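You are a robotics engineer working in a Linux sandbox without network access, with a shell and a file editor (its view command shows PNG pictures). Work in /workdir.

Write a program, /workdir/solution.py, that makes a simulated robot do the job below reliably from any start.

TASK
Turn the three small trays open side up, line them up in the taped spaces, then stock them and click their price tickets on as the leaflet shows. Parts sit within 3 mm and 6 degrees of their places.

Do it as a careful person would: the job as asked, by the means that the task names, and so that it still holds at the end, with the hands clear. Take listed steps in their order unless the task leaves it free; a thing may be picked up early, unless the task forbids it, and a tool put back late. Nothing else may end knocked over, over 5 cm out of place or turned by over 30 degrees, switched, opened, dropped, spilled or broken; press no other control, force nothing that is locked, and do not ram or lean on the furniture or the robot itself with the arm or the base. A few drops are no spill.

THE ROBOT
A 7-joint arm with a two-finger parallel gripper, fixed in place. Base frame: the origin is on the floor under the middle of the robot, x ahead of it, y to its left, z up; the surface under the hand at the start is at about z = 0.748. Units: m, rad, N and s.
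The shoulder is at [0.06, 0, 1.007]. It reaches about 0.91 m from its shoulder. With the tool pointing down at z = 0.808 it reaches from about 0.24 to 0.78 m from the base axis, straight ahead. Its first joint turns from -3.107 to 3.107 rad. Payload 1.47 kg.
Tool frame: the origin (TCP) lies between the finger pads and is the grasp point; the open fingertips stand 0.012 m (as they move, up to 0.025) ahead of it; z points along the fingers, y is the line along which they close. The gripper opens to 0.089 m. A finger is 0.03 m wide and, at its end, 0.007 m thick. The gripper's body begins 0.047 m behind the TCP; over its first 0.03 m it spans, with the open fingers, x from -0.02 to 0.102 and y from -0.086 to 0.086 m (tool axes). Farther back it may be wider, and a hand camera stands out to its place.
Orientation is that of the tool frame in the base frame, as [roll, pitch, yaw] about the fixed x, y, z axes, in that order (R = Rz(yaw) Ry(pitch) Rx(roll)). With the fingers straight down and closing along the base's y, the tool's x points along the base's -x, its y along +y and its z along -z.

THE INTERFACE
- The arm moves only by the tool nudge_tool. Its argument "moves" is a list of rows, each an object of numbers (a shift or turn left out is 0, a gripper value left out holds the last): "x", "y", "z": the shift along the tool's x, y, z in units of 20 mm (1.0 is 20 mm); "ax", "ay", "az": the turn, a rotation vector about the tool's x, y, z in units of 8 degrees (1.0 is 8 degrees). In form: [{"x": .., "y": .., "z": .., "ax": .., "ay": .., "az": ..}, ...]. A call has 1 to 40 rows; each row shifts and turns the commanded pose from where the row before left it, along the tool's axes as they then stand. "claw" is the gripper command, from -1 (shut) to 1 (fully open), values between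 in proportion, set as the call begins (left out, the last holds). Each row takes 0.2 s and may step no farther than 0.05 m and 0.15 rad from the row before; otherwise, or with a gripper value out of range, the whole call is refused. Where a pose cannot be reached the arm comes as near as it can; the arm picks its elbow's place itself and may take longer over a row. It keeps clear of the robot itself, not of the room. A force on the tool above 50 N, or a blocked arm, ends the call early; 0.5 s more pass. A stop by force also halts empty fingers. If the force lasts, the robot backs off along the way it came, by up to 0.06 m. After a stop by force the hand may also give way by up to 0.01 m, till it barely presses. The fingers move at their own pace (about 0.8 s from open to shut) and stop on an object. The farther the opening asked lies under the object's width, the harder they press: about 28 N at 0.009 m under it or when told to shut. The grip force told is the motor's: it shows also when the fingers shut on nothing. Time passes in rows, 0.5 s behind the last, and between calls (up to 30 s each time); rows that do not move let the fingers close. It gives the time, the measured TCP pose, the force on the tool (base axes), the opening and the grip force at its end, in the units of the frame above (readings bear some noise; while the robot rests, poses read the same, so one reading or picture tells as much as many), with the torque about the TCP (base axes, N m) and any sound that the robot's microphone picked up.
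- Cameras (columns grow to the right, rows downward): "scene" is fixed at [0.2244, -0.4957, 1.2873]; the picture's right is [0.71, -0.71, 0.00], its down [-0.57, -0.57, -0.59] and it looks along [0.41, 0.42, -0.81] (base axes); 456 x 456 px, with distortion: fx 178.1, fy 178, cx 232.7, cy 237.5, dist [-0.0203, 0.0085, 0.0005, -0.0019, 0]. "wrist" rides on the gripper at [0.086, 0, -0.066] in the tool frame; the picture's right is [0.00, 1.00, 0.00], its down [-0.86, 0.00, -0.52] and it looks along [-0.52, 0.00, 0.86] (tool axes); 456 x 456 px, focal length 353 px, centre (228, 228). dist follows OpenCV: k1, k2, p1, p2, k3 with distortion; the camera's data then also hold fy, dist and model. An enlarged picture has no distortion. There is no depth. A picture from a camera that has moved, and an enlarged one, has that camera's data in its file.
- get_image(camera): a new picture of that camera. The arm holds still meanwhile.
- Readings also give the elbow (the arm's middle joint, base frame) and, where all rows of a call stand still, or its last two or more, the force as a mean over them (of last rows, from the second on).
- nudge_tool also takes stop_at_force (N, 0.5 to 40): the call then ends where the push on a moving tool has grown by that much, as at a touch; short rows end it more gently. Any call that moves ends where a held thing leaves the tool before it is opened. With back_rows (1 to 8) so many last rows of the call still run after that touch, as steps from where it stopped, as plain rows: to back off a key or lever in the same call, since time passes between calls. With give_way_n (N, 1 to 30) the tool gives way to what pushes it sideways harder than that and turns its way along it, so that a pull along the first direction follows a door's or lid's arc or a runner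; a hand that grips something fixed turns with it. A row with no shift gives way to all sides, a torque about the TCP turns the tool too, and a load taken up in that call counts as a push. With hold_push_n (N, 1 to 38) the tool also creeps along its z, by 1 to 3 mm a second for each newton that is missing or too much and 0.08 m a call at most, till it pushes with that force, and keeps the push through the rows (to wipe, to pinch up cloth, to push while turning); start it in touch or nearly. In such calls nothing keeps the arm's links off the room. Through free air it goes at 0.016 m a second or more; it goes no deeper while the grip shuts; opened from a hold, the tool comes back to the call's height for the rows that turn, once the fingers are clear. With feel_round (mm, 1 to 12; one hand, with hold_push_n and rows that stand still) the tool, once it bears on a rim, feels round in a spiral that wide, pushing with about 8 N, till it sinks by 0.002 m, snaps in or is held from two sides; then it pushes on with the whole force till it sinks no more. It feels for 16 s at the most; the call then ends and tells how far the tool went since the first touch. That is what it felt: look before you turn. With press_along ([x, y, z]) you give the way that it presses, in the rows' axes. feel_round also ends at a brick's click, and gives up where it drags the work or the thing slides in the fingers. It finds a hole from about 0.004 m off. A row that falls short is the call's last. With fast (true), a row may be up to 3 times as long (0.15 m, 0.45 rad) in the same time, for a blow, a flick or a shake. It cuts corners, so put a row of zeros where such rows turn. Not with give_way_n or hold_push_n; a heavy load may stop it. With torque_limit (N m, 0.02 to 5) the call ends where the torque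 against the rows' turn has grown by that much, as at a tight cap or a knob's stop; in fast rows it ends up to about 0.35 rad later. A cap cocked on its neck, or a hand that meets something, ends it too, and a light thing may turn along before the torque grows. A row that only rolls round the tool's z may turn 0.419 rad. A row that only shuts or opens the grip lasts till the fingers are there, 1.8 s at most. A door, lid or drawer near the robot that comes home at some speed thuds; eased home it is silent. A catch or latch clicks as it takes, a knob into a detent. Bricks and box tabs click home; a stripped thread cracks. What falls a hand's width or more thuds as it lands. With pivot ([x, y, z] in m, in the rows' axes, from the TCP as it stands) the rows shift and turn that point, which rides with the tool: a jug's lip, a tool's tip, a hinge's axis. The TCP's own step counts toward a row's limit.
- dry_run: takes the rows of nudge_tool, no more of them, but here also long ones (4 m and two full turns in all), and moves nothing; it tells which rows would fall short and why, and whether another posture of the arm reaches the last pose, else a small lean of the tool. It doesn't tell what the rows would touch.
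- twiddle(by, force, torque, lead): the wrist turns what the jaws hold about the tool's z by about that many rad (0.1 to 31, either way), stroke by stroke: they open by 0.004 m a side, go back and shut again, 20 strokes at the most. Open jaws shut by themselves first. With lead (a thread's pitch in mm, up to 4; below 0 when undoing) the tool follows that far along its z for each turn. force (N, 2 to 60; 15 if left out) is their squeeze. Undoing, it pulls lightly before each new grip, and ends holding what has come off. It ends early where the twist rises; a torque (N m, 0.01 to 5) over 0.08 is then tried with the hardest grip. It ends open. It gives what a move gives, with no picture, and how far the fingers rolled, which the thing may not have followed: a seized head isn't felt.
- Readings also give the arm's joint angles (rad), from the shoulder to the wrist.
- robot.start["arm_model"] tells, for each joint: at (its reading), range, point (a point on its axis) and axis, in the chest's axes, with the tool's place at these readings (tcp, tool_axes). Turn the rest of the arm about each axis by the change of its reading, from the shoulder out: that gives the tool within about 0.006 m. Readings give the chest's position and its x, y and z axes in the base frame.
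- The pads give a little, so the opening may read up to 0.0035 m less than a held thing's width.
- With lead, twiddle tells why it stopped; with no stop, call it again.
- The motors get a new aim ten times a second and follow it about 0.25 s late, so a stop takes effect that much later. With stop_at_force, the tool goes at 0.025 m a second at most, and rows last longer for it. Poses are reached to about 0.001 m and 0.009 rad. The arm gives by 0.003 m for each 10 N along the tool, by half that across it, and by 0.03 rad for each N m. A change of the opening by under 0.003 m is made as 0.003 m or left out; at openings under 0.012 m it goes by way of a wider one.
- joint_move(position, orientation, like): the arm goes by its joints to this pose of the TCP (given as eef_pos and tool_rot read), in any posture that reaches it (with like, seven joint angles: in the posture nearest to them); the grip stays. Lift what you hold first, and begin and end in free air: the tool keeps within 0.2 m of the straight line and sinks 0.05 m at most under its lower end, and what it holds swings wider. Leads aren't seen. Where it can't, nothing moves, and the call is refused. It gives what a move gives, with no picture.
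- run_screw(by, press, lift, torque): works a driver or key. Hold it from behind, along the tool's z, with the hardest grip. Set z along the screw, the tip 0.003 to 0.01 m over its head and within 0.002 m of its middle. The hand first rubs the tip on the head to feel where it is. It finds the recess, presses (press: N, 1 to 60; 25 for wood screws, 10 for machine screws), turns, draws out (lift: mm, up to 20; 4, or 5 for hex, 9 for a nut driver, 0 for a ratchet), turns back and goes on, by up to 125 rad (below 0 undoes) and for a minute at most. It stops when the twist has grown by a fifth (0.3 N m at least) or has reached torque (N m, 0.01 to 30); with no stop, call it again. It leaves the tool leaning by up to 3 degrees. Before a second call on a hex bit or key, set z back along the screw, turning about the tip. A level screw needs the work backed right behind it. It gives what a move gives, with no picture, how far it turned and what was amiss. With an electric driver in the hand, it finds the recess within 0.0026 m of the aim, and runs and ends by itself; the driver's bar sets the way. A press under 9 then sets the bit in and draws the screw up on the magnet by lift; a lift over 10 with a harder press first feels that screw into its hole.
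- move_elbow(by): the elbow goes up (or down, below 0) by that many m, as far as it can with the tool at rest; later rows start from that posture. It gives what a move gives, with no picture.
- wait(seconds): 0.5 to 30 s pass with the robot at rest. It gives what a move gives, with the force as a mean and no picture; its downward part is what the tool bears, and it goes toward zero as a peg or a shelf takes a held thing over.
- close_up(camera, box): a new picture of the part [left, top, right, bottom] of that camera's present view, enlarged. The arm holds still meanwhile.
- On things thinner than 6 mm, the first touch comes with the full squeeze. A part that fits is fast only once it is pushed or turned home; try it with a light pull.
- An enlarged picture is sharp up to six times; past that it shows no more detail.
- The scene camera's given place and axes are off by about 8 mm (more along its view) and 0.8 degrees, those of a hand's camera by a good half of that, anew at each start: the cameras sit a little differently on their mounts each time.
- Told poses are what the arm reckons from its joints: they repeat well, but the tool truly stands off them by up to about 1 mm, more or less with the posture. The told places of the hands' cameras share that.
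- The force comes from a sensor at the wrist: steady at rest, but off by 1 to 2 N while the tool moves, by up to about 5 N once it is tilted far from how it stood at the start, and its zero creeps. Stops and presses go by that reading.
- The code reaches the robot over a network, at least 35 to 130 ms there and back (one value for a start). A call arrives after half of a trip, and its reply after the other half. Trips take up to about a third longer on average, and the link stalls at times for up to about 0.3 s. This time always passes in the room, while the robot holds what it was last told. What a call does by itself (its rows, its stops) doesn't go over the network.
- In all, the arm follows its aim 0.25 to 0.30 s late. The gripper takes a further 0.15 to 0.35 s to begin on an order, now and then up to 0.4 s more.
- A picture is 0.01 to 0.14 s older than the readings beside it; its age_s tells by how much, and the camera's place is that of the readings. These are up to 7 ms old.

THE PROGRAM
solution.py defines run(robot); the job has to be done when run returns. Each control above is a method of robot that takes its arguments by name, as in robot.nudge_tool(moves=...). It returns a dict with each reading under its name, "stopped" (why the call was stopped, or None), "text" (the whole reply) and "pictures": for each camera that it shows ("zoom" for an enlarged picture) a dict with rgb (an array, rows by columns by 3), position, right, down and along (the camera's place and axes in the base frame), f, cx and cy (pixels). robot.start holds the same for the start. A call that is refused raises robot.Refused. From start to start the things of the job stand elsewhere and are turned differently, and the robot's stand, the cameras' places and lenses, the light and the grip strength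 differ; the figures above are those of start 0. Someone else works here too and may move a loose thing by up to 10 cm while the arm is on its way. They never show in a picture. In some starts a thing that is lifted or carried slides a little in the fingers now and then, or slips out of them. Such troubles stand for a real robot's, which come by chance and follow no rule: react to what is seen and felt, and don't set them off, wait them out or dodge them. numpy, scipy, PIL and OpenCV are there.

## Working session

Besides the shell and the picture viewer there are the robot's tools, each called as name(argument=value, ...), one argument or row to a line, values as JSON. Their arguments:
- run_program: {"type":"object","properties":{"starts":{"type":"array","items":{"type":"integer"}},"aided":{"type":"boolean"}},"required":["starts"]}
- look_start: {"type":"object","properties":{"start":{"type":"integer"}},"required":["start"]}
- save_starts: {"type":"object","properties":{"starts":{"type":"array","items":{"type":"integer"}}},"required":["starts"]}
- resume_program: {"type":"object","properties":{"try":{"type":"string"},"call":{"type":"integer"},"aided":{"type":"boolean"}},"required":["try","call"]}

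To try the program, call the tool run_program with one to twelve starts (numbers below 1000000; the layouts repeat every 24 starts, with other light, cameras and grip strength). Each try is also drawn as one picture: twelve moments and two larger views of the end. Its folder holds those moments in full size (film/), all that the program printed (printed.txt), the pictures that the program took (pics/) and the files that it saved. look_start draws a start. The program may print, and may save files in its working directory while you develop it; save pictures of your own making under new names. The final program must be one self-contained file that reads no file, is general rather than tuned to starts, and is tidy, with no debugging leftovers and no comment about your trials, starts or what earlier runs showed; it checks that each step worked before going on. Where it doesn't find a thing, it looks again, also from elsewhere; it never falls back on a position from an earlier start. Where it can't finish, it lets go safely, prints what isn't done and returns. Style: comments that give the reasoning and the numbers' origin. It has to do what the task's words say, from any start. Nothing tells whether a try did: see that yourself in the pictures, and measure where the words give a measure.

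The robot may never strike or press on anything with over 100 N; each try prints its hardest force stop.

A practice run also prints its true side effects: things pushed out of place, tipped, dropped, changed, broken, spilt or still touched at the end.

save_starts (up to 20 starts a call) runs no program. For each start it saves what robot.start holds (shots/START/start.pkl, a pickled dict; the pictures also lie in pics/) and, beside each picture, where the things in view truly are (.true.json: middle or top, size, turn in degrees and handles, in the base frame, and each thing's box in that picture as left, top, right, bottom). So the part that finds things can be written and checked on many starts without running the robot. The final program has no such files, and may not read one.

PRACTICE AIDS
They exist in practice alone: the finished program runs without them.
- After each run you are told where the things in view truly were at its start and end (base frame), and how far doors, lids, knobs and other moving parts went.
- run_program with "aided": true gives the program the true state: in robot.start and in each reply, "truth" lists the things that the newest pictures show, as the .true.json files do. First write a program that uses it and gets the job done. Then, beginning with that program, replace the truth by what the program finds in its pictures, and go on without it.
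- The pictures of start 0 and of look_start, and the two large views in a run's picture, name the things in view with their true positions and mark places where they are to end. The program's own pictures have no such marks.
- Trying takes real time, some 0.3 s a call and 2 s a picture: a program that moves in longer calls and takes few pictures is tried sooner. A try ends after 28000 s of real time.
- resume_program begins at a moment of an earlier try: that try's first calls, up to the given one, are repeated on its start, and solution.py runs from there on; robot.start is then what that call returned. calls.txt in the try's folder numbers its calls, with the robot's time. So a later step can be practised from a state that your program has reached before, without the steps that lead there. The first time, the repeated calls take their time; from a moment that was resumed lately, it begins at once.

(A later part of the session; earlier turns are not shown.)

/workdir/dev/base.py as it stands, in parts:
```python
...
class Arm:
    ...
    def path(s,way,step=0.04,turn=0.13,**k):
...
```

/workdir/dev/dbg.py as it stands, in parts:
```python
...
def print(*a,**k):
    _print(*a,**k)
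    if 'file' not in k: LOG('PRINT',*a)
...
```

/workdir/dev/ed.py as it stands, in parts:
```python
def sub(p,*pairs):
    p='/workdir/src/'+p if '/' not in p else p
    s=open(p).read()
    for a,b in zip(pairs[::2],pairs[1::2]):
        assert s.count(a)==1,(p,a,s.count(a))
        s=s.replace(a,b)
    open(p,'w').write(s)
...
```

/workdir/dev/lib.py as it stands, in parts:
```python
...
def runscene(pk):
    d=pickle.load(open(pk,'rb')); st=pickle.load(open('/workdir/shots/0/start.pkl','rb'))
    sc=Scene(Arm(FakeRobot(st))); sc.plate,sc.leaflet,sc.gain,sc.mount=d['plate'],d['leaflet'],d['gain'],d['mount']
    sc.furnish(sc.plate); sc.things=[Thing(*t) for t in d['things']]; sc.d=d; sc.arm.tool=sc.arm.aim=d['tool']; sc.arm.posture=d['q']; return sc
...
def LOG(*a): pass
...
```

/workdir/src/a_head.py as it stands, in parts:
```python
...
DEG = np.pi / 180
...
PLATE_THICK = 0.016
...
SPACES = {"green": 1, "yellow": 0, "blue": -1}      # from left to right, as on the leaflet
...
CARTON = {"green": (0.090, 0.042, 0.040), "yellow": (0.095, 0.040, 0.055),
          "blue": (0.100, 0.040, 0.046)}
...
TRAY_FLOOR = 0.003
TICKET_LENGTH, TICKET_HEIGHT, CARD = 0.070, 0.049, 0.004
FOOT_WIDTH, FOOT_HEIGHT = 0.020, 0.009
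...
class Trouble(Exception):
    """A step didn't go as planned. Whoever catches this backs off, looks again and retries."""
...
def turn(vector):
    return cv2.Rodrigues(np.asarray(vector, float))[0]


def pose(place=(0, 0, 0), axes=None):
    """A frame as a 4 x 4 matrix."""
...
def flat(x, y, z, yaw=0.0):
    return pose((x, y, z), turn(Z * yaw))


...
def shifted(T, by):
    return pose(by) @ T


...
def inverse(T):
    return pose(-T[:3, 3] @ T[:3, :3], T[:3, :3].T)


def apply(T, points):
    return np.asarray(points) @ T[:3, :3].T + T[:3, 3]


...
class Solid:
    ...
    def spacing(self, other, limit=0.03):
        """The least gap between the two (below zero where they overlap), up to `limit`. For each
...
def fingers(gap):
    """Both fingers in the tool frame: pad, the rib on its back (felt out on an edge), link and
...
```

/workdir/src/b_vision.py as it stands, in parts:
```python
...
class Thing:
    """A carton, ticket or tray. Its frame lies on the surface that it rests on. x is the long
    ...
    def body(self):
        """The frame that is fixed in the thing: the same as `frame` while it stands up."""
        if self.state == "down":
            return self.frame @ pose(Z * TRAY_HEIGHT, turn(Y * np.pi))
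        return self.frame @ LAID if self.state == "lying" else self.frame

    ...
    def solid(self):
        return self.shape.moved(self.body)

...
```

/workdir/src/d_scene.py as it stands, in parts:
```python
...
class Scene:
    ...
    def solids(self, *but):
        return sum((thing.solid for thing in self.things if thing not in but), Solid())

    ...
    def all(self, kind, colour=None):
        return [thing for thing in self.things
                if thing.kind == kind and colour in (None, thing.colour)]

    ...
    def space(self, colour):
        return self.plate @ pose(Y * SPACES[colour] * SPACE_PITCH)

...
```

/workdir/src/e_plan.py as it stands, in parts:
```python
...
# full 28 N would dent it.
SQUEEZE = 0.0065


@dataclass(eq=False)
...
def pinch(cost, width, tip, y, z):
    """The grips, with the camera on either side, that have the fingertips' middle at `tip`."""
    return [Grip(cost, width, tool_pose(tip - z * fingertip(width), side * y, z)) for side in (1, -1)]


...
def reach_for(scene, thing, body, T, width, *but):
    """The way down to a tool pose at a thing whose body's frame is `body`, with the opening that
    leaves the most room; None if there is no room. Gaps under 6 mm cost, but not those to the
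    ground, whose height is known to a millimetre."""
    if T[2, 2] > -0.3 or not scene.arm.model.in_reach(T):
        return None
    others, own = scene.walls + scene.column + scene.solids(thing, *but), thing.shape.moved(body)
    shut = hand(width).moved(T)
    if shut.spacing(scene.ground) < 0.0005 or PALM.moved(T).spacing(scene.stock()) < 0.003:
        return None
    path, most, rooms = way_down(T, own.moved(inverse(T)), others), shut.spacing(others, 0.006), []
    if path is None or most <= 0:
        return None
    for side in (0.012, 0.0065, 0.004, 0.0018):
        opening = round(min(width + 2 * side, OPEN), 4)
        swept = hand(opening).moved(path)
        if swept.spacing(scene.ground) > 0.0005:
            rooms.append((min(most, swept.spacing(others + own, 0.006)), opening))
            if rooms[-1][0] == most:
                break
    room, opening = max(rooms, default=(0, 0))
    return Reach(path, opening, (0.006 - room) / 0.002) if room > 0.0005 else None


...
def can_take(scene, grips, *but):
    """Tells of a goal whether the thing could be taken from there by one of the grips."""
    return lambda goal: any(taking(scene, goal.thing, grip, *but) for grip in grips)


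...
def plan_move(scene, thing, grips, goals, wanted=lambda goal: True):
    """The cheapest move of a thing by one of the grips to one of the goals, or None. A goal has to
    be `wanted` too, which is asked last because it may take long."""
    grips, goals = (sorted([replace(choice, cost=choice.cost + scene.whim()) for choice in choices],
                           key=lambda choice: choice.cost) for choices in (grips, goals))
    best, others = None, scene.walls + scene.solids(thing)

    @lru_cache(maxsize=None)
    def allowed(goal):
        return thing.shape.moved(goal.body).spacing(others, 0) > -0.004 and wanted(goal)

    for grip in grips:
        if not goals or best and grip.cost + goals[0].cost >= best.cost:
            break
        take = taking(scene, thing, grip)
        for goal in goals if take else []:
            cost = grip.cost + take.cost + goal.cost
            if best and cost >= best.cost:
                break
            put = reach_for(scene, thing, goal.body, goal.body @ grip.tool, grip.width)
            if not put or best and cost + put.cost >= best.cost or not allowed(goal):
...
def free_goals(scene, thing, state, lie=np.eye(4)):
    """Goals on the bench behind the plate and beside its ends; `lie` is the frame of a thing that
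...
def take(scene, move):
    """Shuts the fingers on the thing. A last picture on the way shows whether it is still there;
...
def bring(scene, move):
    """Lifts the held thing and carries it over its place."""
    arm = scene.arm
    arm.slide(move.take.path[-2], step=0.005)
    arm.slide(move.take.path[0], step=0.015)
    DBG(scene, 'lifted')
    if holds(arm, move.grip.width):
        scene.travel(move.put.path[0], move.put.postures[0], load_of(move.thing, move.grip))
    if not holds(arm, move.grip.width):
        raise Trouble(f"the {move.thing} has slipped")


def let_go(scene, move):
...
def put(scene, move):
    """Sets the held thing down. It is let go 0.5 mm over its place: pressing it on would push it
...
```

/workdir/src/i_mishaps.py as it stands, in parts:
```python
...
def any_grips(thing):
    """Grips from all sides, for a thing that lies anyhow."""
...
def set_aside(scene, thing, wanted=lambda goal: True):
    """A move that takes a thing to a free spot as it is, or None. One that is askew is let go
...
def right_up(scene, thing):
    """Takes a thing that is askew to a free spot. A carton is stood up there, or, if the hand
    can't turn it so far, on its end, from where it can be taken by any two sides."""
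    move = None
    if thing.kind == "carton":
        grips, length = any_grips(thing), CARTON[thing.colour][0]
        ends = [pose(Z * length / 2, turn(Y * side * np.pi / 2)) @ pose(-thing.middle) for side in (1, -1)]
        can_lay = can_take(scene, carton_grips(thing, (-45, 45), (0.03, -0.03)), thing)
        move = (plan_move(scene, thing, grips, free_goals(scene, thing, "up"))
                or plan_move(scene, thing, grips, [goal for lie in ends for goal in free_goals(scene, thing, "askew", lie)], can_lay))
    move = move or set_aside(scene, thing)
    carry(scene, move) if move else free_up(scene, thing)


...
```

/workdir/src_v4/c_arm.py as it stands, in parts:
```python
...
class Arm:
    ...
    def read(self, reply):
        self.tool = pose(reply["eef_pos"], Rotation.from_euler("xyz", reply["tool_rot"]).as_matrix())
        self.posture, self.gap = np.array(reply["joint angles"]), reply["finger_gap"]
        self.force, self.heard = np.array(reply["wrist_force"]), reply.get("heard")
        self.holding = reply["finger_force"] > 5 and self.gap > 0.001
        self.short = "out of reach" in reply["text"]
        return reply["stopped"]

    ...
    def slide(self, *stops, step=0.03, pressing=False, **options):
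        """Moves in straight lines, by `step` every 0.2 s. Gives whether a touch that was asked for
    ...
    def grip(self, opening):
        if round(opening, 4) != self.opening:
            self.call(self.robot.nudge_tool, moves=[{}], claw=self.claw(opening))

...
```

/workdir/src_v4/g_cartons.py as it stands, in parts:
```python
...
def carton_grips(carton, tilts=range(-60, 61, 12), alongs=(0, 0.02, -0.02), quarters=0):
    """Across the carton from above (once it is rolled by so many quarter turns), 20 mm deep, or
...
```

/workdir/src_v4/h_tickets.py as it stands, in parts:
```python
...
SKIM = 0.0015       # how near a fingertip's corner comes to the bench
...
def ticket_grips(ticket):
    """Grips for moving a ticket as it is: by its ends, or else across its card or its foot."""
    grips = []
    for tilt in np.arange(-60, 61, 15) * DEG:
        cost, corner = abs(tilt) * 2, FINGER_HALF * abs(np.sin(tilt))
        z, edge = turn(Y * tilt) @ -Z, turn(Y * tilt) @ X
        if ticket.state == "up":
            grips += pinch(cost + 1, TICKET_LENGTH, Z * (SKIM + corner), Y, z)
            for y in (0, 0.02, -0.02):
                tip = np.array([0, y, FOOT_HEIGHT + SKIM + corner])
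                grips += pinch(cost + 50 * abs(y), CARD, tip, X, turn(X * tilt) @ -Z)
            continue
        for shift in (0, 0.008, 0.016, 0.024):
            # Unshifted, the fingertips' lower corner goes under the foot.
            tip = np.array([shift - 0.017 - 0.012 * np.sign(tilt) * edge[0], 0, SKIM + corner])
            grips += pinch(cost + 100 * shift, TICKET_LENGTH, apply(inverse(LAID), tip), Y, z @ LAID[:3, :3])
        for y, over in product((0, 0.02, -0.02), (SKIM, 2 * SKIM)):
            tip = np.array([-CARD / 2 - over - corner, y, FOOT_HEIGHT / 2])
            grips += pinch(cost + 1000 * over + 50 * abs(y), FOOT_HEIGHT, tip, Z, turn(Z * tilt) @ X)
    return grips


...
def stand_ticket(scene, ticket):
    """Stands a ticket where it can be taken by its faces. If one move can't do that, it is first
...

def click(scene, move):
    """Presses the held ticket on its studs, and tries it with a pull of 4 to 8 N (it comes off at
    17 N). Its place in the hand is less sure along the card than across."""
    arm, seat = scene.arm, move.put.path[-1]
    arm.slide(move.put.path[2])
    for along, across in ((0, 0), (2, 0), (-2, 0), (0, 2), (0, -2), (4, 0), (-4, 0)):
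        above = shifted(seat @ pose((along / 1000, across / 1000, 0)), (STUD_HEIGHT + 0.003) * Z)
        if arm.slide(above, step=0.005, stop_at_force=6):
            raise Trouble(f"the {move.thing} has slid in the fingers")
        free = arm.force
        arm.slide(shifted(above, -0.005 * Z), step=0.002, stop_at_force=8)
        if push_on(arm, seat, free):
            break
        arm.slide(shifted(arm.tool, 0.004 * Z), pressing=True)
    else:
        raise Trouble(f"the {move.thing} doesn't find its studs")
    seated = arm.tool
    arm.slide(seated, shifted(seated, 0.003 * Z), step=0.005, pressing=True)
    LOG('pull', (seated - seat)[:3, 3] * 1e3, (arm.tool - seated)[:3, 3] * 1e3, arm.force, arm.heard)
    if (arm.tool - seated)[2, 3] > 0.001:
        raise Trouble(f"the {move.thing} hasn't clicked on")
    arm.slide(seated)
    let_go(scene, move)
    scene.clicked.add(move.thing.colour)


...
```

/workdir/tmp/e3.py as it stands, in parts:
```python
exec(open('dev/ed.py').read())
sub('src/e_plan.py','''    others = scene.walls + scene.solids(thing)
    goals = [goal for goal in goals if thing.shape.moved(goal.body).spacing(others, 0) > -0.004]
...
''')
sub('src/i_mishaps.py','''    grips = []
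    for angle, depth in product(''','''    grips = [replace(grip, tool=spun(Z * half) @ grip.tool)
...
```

```bash
cd /workdir && grep -B8 -A6 "fingers met something at the tray" runs/055_start5/log.txt | cut -c1-220; echo ====; grep -B12 -A12 "fingers missed the yellow" runs/055_start11/log.txt | cut -c1-250; echo ====; grep -B12 -A8 "met something at the yellow" runs/055_start2/log.txt | cut -c1-250; grep -l "no place\|no clear\|REFUSED" runs/055*/log.txt
```

```text
[138 t204 cpu18] seen blue down [-31.8 -13.7   0. ] 0.63 0.89 1 0.0
[143 t217 cpu18] levered tool [ 344.2 -405.9  920.3] err [0.4 0.7 0.1] F [ 0.7  0.  -1.6] gap 88.5
[148 t223 cpu18] lifted tool [ 342.6 -406.6  935.4] err [ 0.1  0.1 -0.1] F [ 0.8  0.  -2.3] gap 2.8
[149 t226 cpu18] above tool [ 322.6 -392.4  904.6] err [ 0.1  0.2 -0.2] F [-0.4 -0.1 -1.1] gap 2.8
[151 t231 cpu18] down tool [ 322.5 -392.3  802. ] err [-0.   0.3  1.2] F [-0.2  0.  -0.5] gap 2.8
[156 t238 cpu19] seen blue up [-3.7  0.1  0. ] -0.27 0.85 1 0.0
[156 t238 cpu19] STEP line up the tray for the green cartons
[159 t242 cpu19] seen green up [-4.6 -1.8  0. ] 0.06 0.93 1 0.0
[165 t252 cpu20] PRINT Trying to line up the tray for the green cartons: the fingers met something at the tray's wall.
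[167 t256 cpu20] STEP line up the tray for the green cartons
[170 t259 cpu21] seen green up [17.6 72.3  0. ] 0.62 1.0 1 0.0
[172 t262 cpu21] seen green up [17.6 71.9  0. ] 0.63 0.99 1 0.0
[177 t271 cpu21] pinched tool [497.3 155.3 804.4] err [-0.4 -0.9 -0.1] F [-0.2  0.3  0.8] gap 3.1
[179 t282 cpu21] shifted tool [480.4  82.9 805.2] err [ 0.3 -0.5  0.7] F [ 0.9 -0.4  1.4] gap 3.1
[184 t288 cpu21] seen green up [ 1.3 -0.4  0. ] 0.06 0.94 1 0.0
====
[419 t619 cpu32] examine yellow carton [0.61] [ 18.9 -47.4   3. ]
[423 t623 cpu34] tumbled [('c', 0.91), ('c', 0.86), ('c', 0.86), ('c', 0.86), ('c', 0.86)] [0.8, 0.67, 0.68, 0.55, 0.68]
[429 t631 cpu34] barcode yellow [ 0.  -1.1 -1.9]
[429 t631 cpu34] examined yellow carton askew 0.8 [ 19.1 -69.3  29.4] z [-0.   1.  -0.2] x [-1. -0.  0.]
[429 t631 cpu35] MOVE carton yellow up -> up cost 7.68 grip 4.46 tilt 0.0 0.0 open 43.6 64.0 rooms 2.4 0.1 from [1.  6.5 3. ] to [170.  -0. -16.]
[433 t636 cpu35] hover 0.96 0.98 0.88 [-0.3 -0.2] 0.1
[436 t643 cpu35] shut tool [451.3   0.7 830.4] err [-0.1 -0.2 -0.2] F [-0.5  0.3  0.1] gap 39.1
[438 t646 cpu35] lifted tool [450.9   0.5 915.5] err [-0.5 -0.4 -0.1] F [-0.3  0.6 -0.3] gap 39.1
[446 t658 cpu35] put tool [620.5  -5.4 812.5] err [0.2 0.  0.4] F [-0.2  0.3 -0.2] gap 39.1
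[449 t662 cpu37] MOVE carton yellow askew -> askew cost 4.54 grip 1.25 tilt 31.71 60.0 open 68.0 68.0 rooms 2.17 0.3 from [ 19.1 -69.3  29.4] to [ 197.5 -160.    31.5]
[452 t667 cpu37] hover 0.78 0.57 0.89 [-0.3 -0.1] 0.17
[455 t673 cpu37] shut tool [472.9 -44.6 797.8] err [-0.8 -0.3 -0.6] F [-0.9  1.1  2.1] gap 58.1
[455 t673 cpu37] PRINT Trying to stock the yellow cartons: the fingers missed the yellow carton.
[460 t680 cpu37] STEP stock the yellow cartons
[469 t690 cpu37] examine yellow carton [1.0] [ 19.1 -69.3  29.4]
[476 t700 cpu37] barcode yellow [ 0.  -1.  -2.3]
[476 t700 cpu37] examined yellow carton askew 1.0 [ 18.9 -69.5  23.2] z [-0.  1. -0.] x [-1. -0.  0.]
[476 t700 cpu38] MOVE carton yellow askew -> askew cost 3.86 grip 1.36 tilt 30.17 60.0 open 79.0 68.0 rooms 1.28 0.28 from [ 18.9 -69.5  23.2] to [ 197.5 -160.    31.5]
[479 t704 cpu38] hover 1.0 0.57 0.92 [ 0.5 -0. ] 0.12
[482 t711 cpu38] shut tool [472.9 -47.5 796.6] err [-0.8 -0.1 -0.6] F [-1.1  1.1  0.7] gap 54.0
[484 t714 cpu38] lifted tool [473.1 -47.7 881.8] err [-0.6 -0.4 -0.4] F [-0.9  0.7  0.1] gap 54.0
[495 t729 cpu38] put tool [ 620.  -184.8  792.6] err [-0.5 -0.5  0.2] F [-1.1 -0.2  0.4] gap 54.0
[508 t745 cpu38] examine yellow carton [1.0] [ 197.5 -160.    31.5]
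[512 t748 cpu39] barcode yellow [  0.    2.2 -10.6]
[512 t748 cpu39] examined yellow carton askew 1.0 [ 197.4 -161.4   31.7] z [-1.  0. -0.] x [ 0.  0. -1.]
====
[1021 t1455 cpu62] examined green ticket up 0.82 [ 54.8 -15.6   3. ] z [0. 0. 1.] x [-1.  0.  0.]
[1035 t1477 cpu63] examine green ticket [0.88, 0.35, 0.43] [ 54.3 -15.6   3. ]
[1035 t1477 cpu63] examined green ticket up 0.88 [ 54.8 -16.2   3. ] z [0. 0. 1.] x [-1. -0.  0.]
[1035 t1477 cpu64] MOVE carton yellow up -> up cost 3.2 grip 0.23 tilt 0.0 0.0 open 43.6 64.0 rooms 2.16 0.16 from [ -5.4 -57.    3. ] to [205. -80. -16.]
[1038 t1482 cpu65] hover 0.99 0.95 0.86 [ 2.8 -1.1] 0.03
[1041 t1488 cpu65] shut tool [394.5 -60.9 818.1] err [-0.1  0.2  0.1] F [ 0.5  0.4 -0.1] gap 39.2
[1043 t1491 cpu65] lifted tool [394.3 -61.  902.7] err [-0.3  0.1 -0.3] F [ 0.4  0.5 -0.5] gap 39.2
[1053 t1505 cpu65] put tool [605.2 -84.  799.3] err [0. 0. 0.] F [0.2 0.5 0. ] gap 39.2
[1069 t1526 cpu65] examine green ticket [0.89, 0.39, 0.44] [ 55.7 -14.6   3. ]
[1069 t1526 cpu65] examined green ticket up 0.89 [ 55.2 -16.    3. ] z [0. 0. 1.] x [-1. -0.  0.]
[1069 t1526 cpu67] MOVE carton yellow up -> up cost 5.64 grip 2.0 tilt 0.0 0.0 open 43.6 64.0 rooms 2.81 0.09 from [-4.9  3.   3. ] to [205.  80. -16.]
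[1072 t1531 cpu67] hover 1.0 0.83 0.88 [ 1.9 -1.6] 0.07
[1074 t1536 cpu68] PRINT Trying to click the green ticket on: the fingers met something at the yellow carton.
[1076 t1540 cpu68] STEP click the green ticket on
[1085 t1551 cpu68] examine yellow carton [1.0] [-4.9  3.   3. ]
[1085 t1551 cpu68] barcode yellow [0. 0. 0.]
[1085 t1551 cpu68] examined yellow carton up 1.0 [-2.8  2.3  3. ] z [0. 0. 1.] x [ 1. -0.  0.]
[1095 t1562 cpu69] examine green ticket [0.92, 0.33, 0.44] [ 55.6 -15.5   3. ]
[1095 t1562 cpu69] examined green ticket up 0.92 [ 55.4 -15.8   3. ] z [0. 0. 1.] x [-1. -0.  0.]
[1095 t1562 cpu69] MOVE carton yellow up -> up cost 7.24 grip 4.03 tilt 0.0 0.0 open 53.0 64.0 rooms 2.32 0.14 from [-2.8  2.6  3. ] to [205.  80. -16.]
[1098 t1565 cpu69] hover 0.99 0.88 0.9 [-0.2 -0.7] 0.06
runs/055_start0/log.txt
runs/055_start10/log.txt
runs/055_start13/log.txt
runs/055_start17/log.txt
runs/055_start18/log.txt
runs/055_start2/log.txt
runs/055_start5/log.txt
runs/055_start6/log.txt
runs/055_start7/log.txt
```

```bash
cd /workdir && grep -h "no place\|no clear" runs/055*/log.txt | head; grep -c REFUSED runs/055*/log.txt | tr '\n' ' '; cat > tmp/e4.py <<'E'
exec(open('dev/ed.py').read())
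sub('src/h_tickets.py','''            grips += pinch(cost + 1, TICKET_LENGTH, Z * (SKIM + corner), Y, z)
            for y in (0, 0.02, -0.02):
                tip = np.array([0, y, FOOT_HEIGHT + SKIM + corner])
                grips += pinch(cost + 50 * abs(y), CARD, tip, X, turn(X * tilt) @ -Z)
            continue
''','''            for higher in (0, 0.028):       # the higher ones are for tight places
                grips += pinch(cost + 1 + 100 * higher, TICKET_LENGTH, Z * (SKIM + corner + higher), Y, z)
                for y in (0, 0.02, -0.02):
                    tip = np.array([0, y, max(FOOT_HEIGHT + SKIM + corner, higher + 0.010)])
                    grips += pinch(cost + 50 * abs(y) + 100 * higher, CARD, tip, X, turn(X * tilt) @ -Z)
            continue
''',
'''def click(scene, move):
''','''def feel_seat(arm, seat):
    """The tool's pose with the held ticket on its studs, allowing for how far that has slid down
    in the fingers. Set down 8 mm aside, the ticket touches the studs' tops 7 mm over its seat."""
    aside = seat @ pose(0.008 * X)
    arm.slide(shifted(aside, 0.025 * Z))
    if not arm.slide(shifted(aside, 0.002 * Z), step=0.002, stop_at_force=3) or not arm.holding:
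        raise Trouble("the ticket hasn't touched its studs")
    LOG('feel', (arm.tool - seat)[:3, 3] * 1e3, arm.force)
    seat = shifted(seat, Z * ((arm.tool - seat)[2, 3] - 0.007))
    arm.slide(shifted(aside, 0.025 * Z), shifted(seat, 0.045 * Z))
    return seat


def click(scene, move):
''',
'''    arm, seat = scene.arm, move.put.path[-1]
    arm.slide(move.put.path[2])
''','''    arm = scene.arm
    seat = feel_seat(arm, move.put.path[-1])
''',
'''    arm.slide(seated)
    let_go(scene, move)''','''    arm.slide(seated)
    let_go(scene, move)''')
sub('src/i_mishaps.py','''    """Takes a thing that is askew to a free spot. A carton is stood up there, or, if the hand
    can't turn it so far, on its end, from where it can be taken by any two sides."""
    move = None
    if thing.kind == "carton":
        grips, length = any_grips(thing), CARTON[thing.colour][0]
        ends = [pose(Z * length / 2, turn(Y * side * np.pi / 2)) @ pose(-thing.middle) for side in (1, -1)]
        can_lay = can_take(scene, carton_grips(thing, (-45, 45), (0.03, -0.03)), thing)
        move = (plan_move(scene, thing, grips, free_goals(scene, thing, "up"))
                or plan_move(scene, thing, grips, [goal for lie in ends for goal in free_goals(scene, thing, "askew", lie)], can_lay))
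    move = move or set_aside(scene, thing)
''','''    """Stands a thing that is askew on a free spot. If the hand can't turn it so far, a ticket is
    laid down, and a carton stood on its end, from where it can be taken by any two sides."""
    grips = any_grips(thing)
    move = plan_move(scene, thing, grips, free_goals(scene, thing, "up"))
    if not move and thing.kind == "ticket":
        move = plan_move(scene, thing, grips, free_goals(scene, thing, "lying"))
    elif not move:
        ends = [pose(Z * CARTON[thing.colour][0] / 2, turn(Y * side * np.pi / 2)) @ pose(-thing.middle)
                for side in (1, -1)]
        goals = [goal for lie in ends for goal in free_goals(scene, thing, "askew", lie)]
        can_lay = can_take(scene, carton_grips(thing, (-45, 45), (0.03, -0.03)), thing)
        move = plan_move(scene, thing, grips, goals, can_lay)
    move = move or set_aside(scene, thing)
''')
sub('src/e_plan.py','''    best, others = None, scene.walls + scene.solids(thing)
''','''    best, others = None, scene.walls + scene.solids(thing)
    ups = np.reshape([goal.body[2, :3] for goal in goals], (-1, 3))
''','''    for grip in grips:
        if not goals or best and''','''    for grip in [grip for grip in grips if (ups @ grip.tool[:3, 2] < DOWNWARD).any()]:
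        if best and''','if T[2, 2] > -0.3 or','if T[2, 2] > DOWNWARD or',
'''SQUEEZE = 0.0065
''','''SQUEEZE = 0.0065
DOWNWARD = -0.3     # a tool that points less down than this has the wrist on the bench
''')
E
python tmp/e4.py; cat > tmp/k10.py <<'E'
exec(open('dev/lib.py').read())
class Done(Exception): pass
def carry(scene,m,*a): raise Done(f'{m.thing.kind} {m.thing.state}->{m.goal.thing.state} cost {m.cost:.1f} w {m.grip.width} tilt {np.arccos(-m.take.path[-1][2,2])/DEG:.0f} {np.arccos(-m.put.path[-1][2,2])/DEG:.0f}')
def drag(*a): return False
rng=np.random.default_rng(int(sys.argv[1]))
for f in sorted(glob.glob('runs/054_start*/kbluen.pkl'))[int(sys.argv[1])::2]:
    for name in ['upside','end','tilt','wall','wallend']:
        sc=runscene(f); old=sc.all('ticket','green'); sc.things=[t for t in sc.things if t not in old]
        for _ in range(100):
            spot=sc.plate@flat(rng.uniform(0.16,0.25),rng.uniform(-.5,.5),-PLATE_THICK,rng.uniform(0,7))
            lie={'upside':pose(Z*TICKET_HEIGHT,turn(X*np.pi)),'end':pose(Z*0.035,turn(X*np.pi/2)),'tilt':pose(Z*0.009,turn(Y*0.9))}.get(name)
            t=Thing('ticket','green','askew',spot@lie) if lie is not None else Thing('ticket','green','up',sc.space(rng.choice(list(SPACES)))@(flat(rng.choice([-1,1])*0.058,rng.uniform(-.04,.04),TRAY_FLOOR) if name=='wall' else flat(0,rng.choice([-1,1])*0.089,TRAY_FLOOR,np.pi/2)))
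            if lie is None:
                if name=='wall': sc.things=[x for x in sc.things if x.kind=='tray' or x.solid.spacing(t.solid)>-0.002]
                break
            if t.solid.spacing(sc.walls+sc.solids())>0.01: break
        sc.things.append(t); t0=time.time()
        try: right_up(sc,t) if t.state=='askew' else stand_ticket(sc,t)
        except (Done,Trouble) as e: print(f[9:16],name,(apply(inverse(sc.plate),t.place)*1e3).round(),e,round(time.time()-t0,1),flush=True)
E
export OMP_NUM_THREADS=1; (timeout 550 python tmp/k10.py 0 > tmp/k30.txt 2>&1 &  timeout 550 python tmp/k10.py 1 > tmp/k48.txt 2>&1; wait); cat tmp/k30.txt tmp/k48.txt
```

```text
runs/055_start0/log.txt:2 runs/055_start10/log.txt:2 runs/055_start11/log.txt:0 runs/055_start13/log.txt:1 runs/055_start16/log.txt:0 runs/055_start17/log.txt:1 runs/055_start18/log.txt:1 runs/055_start2/log.txt:1 runs/055_start4/log.txt:0 runs/055_start5/log.txt:1 runs/055_start6/log.txt:4 runs/055_start7/log.txt:2 start0/ upside [161. 313.  33.] ticket askew->lying cost 3.2 w 0.07 tilt 19 60 2.1
start0/ end [215. 229.  19.] ticket askew->up cost 0.9 w 0.004 tilt 30 60 3.0
start0/ tilt [244. 316.  -7.] ticket askew->up cost 0.6 w 0.07 tilt 12 40 1.4
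start0/ wall [ -58. -209.    3.] ticket up->up cost 7.3 w 0.004 tilt 0 0 1.1
start0/ wallend [  0. -89.   3.] carton up->up cost 7.2 w 0.04 tilt 0 0 1.0
start13 upside [171. 171.  33.] ticket askew->lying cost 1.4 w 0.07 tilt 64 15 1.8
start13 end [ 215. -116.   19.] ticket askew->lying cost 8.2 w 0.009 tilt 45 46 4.9
start13 tilt [ 222. -111.   -7.] ticket askew->up cost 3.1 w 0.07 tilt 8 60 1.4
start13 wall [-58.  31.   3.] carton up->up cost 3.4 w 0.04 tilt 0 0 4.3
start13 wallend [  0. 149.   3.] there is no room for the hand 0.8
start15 upside [ 213. -162.   33.] ticket askew->lying cost 7.2 w 0.07 tilt 19 60 1.3
start15 end [168. 333.  19.] ticket askew->up cost 0.8 w 0.004 tilt 50 40 1.5
start15 tilt [182. 376.  -7.] ticket askew->up cost 0.7 w 0.07 tilt 12 40 1.7
start15 wall [  58. -260.    3.] ticket up->up cost 6.0 w 0.004 tilt 0 0 0.9
start15 wallend [  -0. -327.    3.] there is no room for the hand 0.6
start19 upside [ 212. -201.   33.] ticket askew->lying cost 1.9 w 0.07 tilt 64 15 2.2
start19 end [178. 442.  19.] ticket askew->askew cost 1.2 w 0.004 tilt 10 10 6.3
start19 tilt [169. 129.  -7.] ticket askew->up cost 0.4 w 0.07 tilt 12 40 0.8
start19 wall [-58. 248.   3.] ticket up->up cost 6.4 w 0.004 tilt 0 0 1.7
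start19 wallend [   0. -149.    3.] carton up->askew cost 12.1 w 0.04 tilt 30 30 2.3
start3/ upside [205.  29.  33.] ticket askew->lying cost 2.2 w 0.07 tilt 49 30 1.3
start3/ end [197. 234.  19.] ticket askew->up cost 0.9 w 0.004 tilt 50 40 1.2
start3/ tilt [243. 468.  -7.] ticket askew->up cost 7.2 w 0.07 tilt 20 71 1.1
start3/ wall [-58.  38.   3.] carton up->up cost 3.0 w 0.04 tilt 0 0 1.4
start3/ wallend [ -0. 149.   3.] there is no room for the hand 0.5
start5/ upside [232. 424.  33.] ticket askew->lying cost 1.7 w 0.07 tilt 49 30 2.5
start5/ end [209. -57.  19.] ticket askew->up cost 0.6 w 0.004 tilt 30 60 0.8
start5/ tilt [164. 232.  -7.] ticket askew->up cost 0.4 w 0.004 tilt 62 40 1.1
start5/ wall [ 58. 239.   3.] ticket up->up cost 6.0 w 0.004 tilt 0 0 1.3
start5/ wallend [ -0. -89.   3.] carton up->up cost 7.2 w 0.04 tilt 0 0 1.2
start10 upside [206. 450.  33.] ticket askew->lying cost 2.2 w 0.07 tilt 49 30 2.2
start10 end [ 245. -188.   19.] ticket askew->up cost 1.8 w 0.004 tilt 30 60 0.5
start10 tilt [234. -91.  -7.] ticket askew->up cost 0.6 w 0.004 tilt 62 40 3.0
start10 wall [ -58. -215.    3.] ticket up->up cost 6.2 w 0.004 tilt 0 0 1.0
start10 wallend [  0. -89.   3.] carton up->up cost 7.2 w 0.04 tilt 0 0 1.5
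start14 upside [185. -15.  33.] ticket askew->lying cost 6.1 w 0.07 tilt 34 45 1.2
start14 end [247. 225.  19.] ticket askew->up cost 0.7 w 0.004 tilt 30 60 2.5
start14 tilt [ 185. -339.   -7.] ticket askew->up cost 1.6 w 0.07 tilt 8 60 0.8
start14 wall [58.  9.  3.] carton up->up cost 3.5 w 0.04 tilt 0 0 1.8
start14 wallend [   0. -327.    3.] there is no room for the hand 0.6
start17 upside [166. 141.  33.] ticket askew->lying cost 2.9 w 0.07 tilt 19 60 1.5
start17 end [ 213. -240.   19.] ticket askew->up cost 1.1 w 0.004 tilt 30 60 1.0
start17 tilt [206.  11.  -7.] ticket askew->up cost 0.5 w 0.004 tilt 62 40 3.1
start17 wall [  58. -263.    3.] ticket up->up cost 6.1 w 0.07 tilt 30 30 3.3
start17 wallend [ -0. 327.   3.] there is no room for the hand 0.6
start2/ upside [238. 377.  33.] ticket askew->askew cost 1.0 w 0.02 tilt 20 20 6.2
start2/ end [ 185. -493.   19.] ticket askew->up cost 1.4 w 0.004 tilt 30 60 2.1
start2/ tilt [225. 336.  -7.] ticket askew->up cost 0.8 w 0.07 tilt 12 40 2.1
start2/ wall [  58. -266.    3.] carton up->up cost 3.2 w 0.04 tilt 0 0 0.8
start2/ wallend [ 0. 89.  3.] carton up->up cost 7.7 w 0.04 tilt 0 0 1.3
start4/ upside [162. 173.  33.] ticket askew->lying cost 2.8 w 0.07 tilt 19 60 1.6
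start4/ end [234. 386.  19.] ticket askew->up cost 1.4 w 0.004 tilt 30 60 1.1
start4/ tilt [182. 269.  -7.] ticket askew->up cost 0.8 w 0.07 tilt 12 40 1.2
start4/ wall [-58. -10.   3.] ticket up->up cost 7.7 w 0.004 tilt 0 0 3.3
start4/ wallend [  0. -89.   3.] carton up->up cost 7.3 w 0.04 tilt 0 0 2.7
start9/ upside [ 161. -238.   33.] ticket askew->lying cost 3.5 w 0.07 tilt 19 60 2.2
start9/ end [170. 133.  19.] ticket askew->up cost 0.7 w 0.004 tilt 50 40 3.7
start9/ tilt [225. 154.  -7.] ticket askew->up cost 0.7 w 0.07 tilt 12 40 1.1
start9/ wall [-58. 241.   3.] ticket up->up cost 6.4 w 0.004 tilt 0 0 0.9
start9/ wallend [  0. 149.   3.] there is no room for the hand 0.5
```

```bash
cd /workdir && ls && wc -l src/* && cat dev/build.sh && cat dev/dbg.py && cat dev/x24.py
```

```text
data
dev
old
pics
runs
shots
solution.py
src
src_v1
src_v2
src_v3
src_v4
start0
tmp
   247 src/a_head.py
   600 src/b_vision.py
   174 src/c_arm.py
   438 src/d_scene.py
   245 src/e_plan.py
   244 src/f_trays.py
    95 src/g_cartons.py
   170 src/h_tickets.py
   147 src/i_mishaps.py
    40 src/z_run.py
  2400 total
#!/bin/bash
# usage: build.sh [experiment.py]
cd /workdir; cat src/*.py dev/dbg.py $@ > solution.py; python -c "import ast;ast.parse(open('solution.py').read())"
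# development only
import pickle, time, sys, traceback
np.set_printoptions(precision=1, suppress=True, linewidth=200)
T0=time.process_time()
STATE={}
LOGF=open('log.txt','w')
TRACE=open('trace.txt','w')
_print=print
def print(*a,**k):
    _print(*a,**k)
    if 'file' not in k: LOG('PRINT',*a)
def LOG(*a):
    print(f'[{STATE.get("n",0)} t{STATE.get("t",0):.0f} cpu{time.process_time()-T0:.0f}]',*[round(float(x),2) if isinstance(x,(float,np.floating)) else x for x in a],flush=True,file=LOGF)
SHOTS=False
def DBG(scene,tag,half=50):
    a=scene.arm
    LOG(tag,'tool',a.tool[:3,3]*1e3,'err',(a.tool-a.aim)[:3,3]*1e3,'F',a.force,'gap',a.gap*1e3)
    if SHOTS:
        p=SCENECAM; d=a.tool[:3,3]-p['position']; u=p['cx']+p['f']*(d@p['right'])/(d@p['along']); v=p['cy']+p['f']*(d@p['down'])/(d@p['along'])
        u=int(np.clip(u,half,456-half)); v=int(np.clip(v,half,456-half))
        z=a.robot.close_up(camera='scene',box=[u-half,v-half,u+half,v+half])['pictures']['zoom']
        cv2.imwrite(f'd{STATE["n"]:04d}_{tag}.jpg',z['rgb'][...,::-1])
SCENECAM={}
class Spy:
    def __init__(s,r):
        s.r=r; s.start=r.start; s.Refused=r.Refused
        if 'scene' in r.start.get('pictures',{}): SCENECAM.update({k:np.array(v) for k,v in r.start['pictures']['scene'].items() if k in ('position','right','down','along','f','cx','cy')})
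    def __getattr__(s,name):
        f=getattr(s.r,name)
        def g(**k):
            STATE['n']=STATE.get('n',0)+1
            r=f(**k); STATE['t']=r.get('time_s',STATE.get('t',0))
            if 'eef_pos' in r and name not in ('get_image','close_up','dry_run'): TRACE.write(f"{STATE['n']} t{STATE['t']:.1f} {name[:5]} {np.array(r['eef_pos'])*1e3} F{np.array(r['wrist_force'])} gap {r['finger_gap']*1e3:.1f} {r['finger_force']} q{np.array(r['joint angles'])} {len(k.get('moves',[]))} {(r.get('stopped') or '')[:60]}\n"); TRACE.flush()
            if name=='dry_run' and 'every row' not in r['text']: LOG('DRY',r['text'][:300])
            if r.get('stopped') and 'as much as was asked' not in r['stopped']: LOG('STOPPED',name,r['stopped'][:160])
            snd=[k for k in r if 'sound' in k or 'heard' in k]
            if snd: LOG('SOUND',[r[k] for k in snd])
            return r
        return g
def overlay(v,things,k=2):
    im=cv2.resize(np.clip(v.rgb*(0.6+0.4*v.clear[...,None]),0,255).astype('u1'),None,fx=k,fy=k,interpolation=cv2.INTER_CUBIC)
    for t in things:
        u=v.project(t.place)
        if (t.place-v.eye)@v.frame[:3,2]<0.05 or np.abs(u-228).max()>330: continue
        for w in v.project(t.outline(v)[0])*k: cv2.circle(im,(int(w[0]),int(w[1])),1,(255,0,0),-1)
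        u=u*k; cv2.putText(im,f'{t.kind[:2]}{t.state[0]}{t.quality:.2f}',(int(u[0])-25,int(u[1])),0,.5,(255,0,255),2)
        if t.state=='lying': cv2.line(im,tuple(map(int,u)),tuple(map(int,v.project(t.place+0.03*t.frame[:3,0])*k)),(0,0,0),2)
    return im
_notice=Scene.notice
def notice(self,view):
    before=pickle.dumps([(t.kind,t.colour,t.state,t.frame,t.quality) for t in self.things])
    _notice(self,view)
    cv2.imwrite(f'n{STATE["n"]:04d}.jpg',overlay(view,self.things)[...,::-1],[cv2.IMWRITE_JPEG_QUALITY,80])
    pickle.dump(dict(before=before,things=pack(self.things),plate=self.plate,leaflet=self.leaflet,gain=self.gain,mount=self.mount,tool=self.arm.tool,gap=self.arm.gap,q=self.arm.posture),open(f'n{STATE["n"]:04d}.pkl','wb'))
Scene.notice=notice
def restore(robot,d):
    scene=Scene(Arm(Spy(robot))); scene.plate,scene.leaflet,scene.gain,scene.mount=d['plate'],d['leaflet'],d['gain'],d['mount']
    scene.surveyed=True; scene.furnish(scene.plate); scene.things=[Thing(*t) for t in d['things']]
    return scene
def SHOW(scene,view,things,tag):
    if isinstance(view,list):
        ims=[]
        for v in view:
            u,w=np.clip(v.project(apply(things[0].body,things[0].middle)),100,356).astype(int)*2; ims.append(overlay(v,things)[w-200:w+200,u-200:u+200])
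        im=np.hstack(ims)
    else: im=overlay(view,things)
    cv2.imwrite(f's{STATE["n"]:04d}_{tag}.jpg',im[...,::-1],[cv2.IMWRITE_JPEG_QUALITY,85])
def KEEP(scene,views,colour,place,guess):
    if len(views)>3:
        pickle.dump(dict(views=[dict(rgb=np.uint8(np.clip(v.rgb/scene.gain+.5,0,255)),position=v.told[:3,3],right=v.told[:3,0],down=v.told[:3,1],along=v.told[:3,2],f=v.focal,cx=v.centre[0],cy=v.centre[1],screen=(v.screen.frames,v.screen.halves)) for v in views],colour=colour,place=place,guess=guess and pack([guess])[0],
         things=pack(scene.things),plate=scene.plate,leaflet=scene.leaflet,gain=scene.gain,mount=scene.mount,tool=scene.arm.tool,q=scene.arm.posture),open(f'e{STATE["n"]:04d}.pkl','wb'))
def pack(T): return [(t.kind,t.colour,t.state,t.frame,t.quality,t.new) for t in T]
_run=run
def run(robot): _run(Spy(robot))
def go_on(robot,d,first,clicked=()):
    scene=restore(robot,d); scene.clicked=set(clicked); left=steps(scene)
    while not left[0][0].startswith(first): left.pop(0)
    while left and attempt(scene,*left[0]): left.pop(0)
    print('LEFT',[w for w,_ in left])
# test harness: lets things fall on the way
_travel=Scene.travel
DROPS={'n':0}
def travel(self,T,posture,load=None):
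    a=self.arm
    if 'rng' not in DROPS: DROPS['rng']=np.random.default_rng(int(abs(a.robot.start['joint angles'][0])*1e4+abs(a.robot.start['pictures']['wrist']['rgb'].sum())%1000)+SEED)
    rng=DROPS['rng']
    if STATE.get('t',0)>3000: raise SystemExit
    if load and self.taken:
        kind=self.taken.kind; goal=apply(inverse(self.plate),T[:3,3])
        if goal[0]<0.09 and abs(goal[1])<0.4 and DROPS.get(kind,0)<3 and rng.random()<(0.2 if kind=='carton' else 0.6):
            stops=next(self.routes(a.posture,posture,hand(round(a.gap,3))+load,straight=True),None)
            if stops is not None:
                qs=np.vstack([np.linspace(p,q,5)[1:] for p,q in zip([a.posture]+stops,stops)]); poses=a.model.forward(qs)[0]
                x=apply(inverse(self.plate),poses[:,:3,3])[:,0]; ok=np.nonzero(x<0.15)[0]
                i=rng.choice(ok); way=list(poses[3:i:4])+[poses[i]]
                if True:
                    _travel(self,poses[i],qs[i],load); DROPS[kind]=DROPS.get(kind,0)+1
                    LOG('INJECT',str(self.taken),apply(inverse(self.plate),a.tool[:3,3])*1e3)
                    a.grip(min(OPEN,a.gap+0.02)); raise Trouble('injected drop')
    return _travel(self,T,posture,load)
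Scene.travel=travel
_run2=run
def run(robot):
    try: _run2(robot)
    except SystemExit: print('time is up')
SEED=1
```

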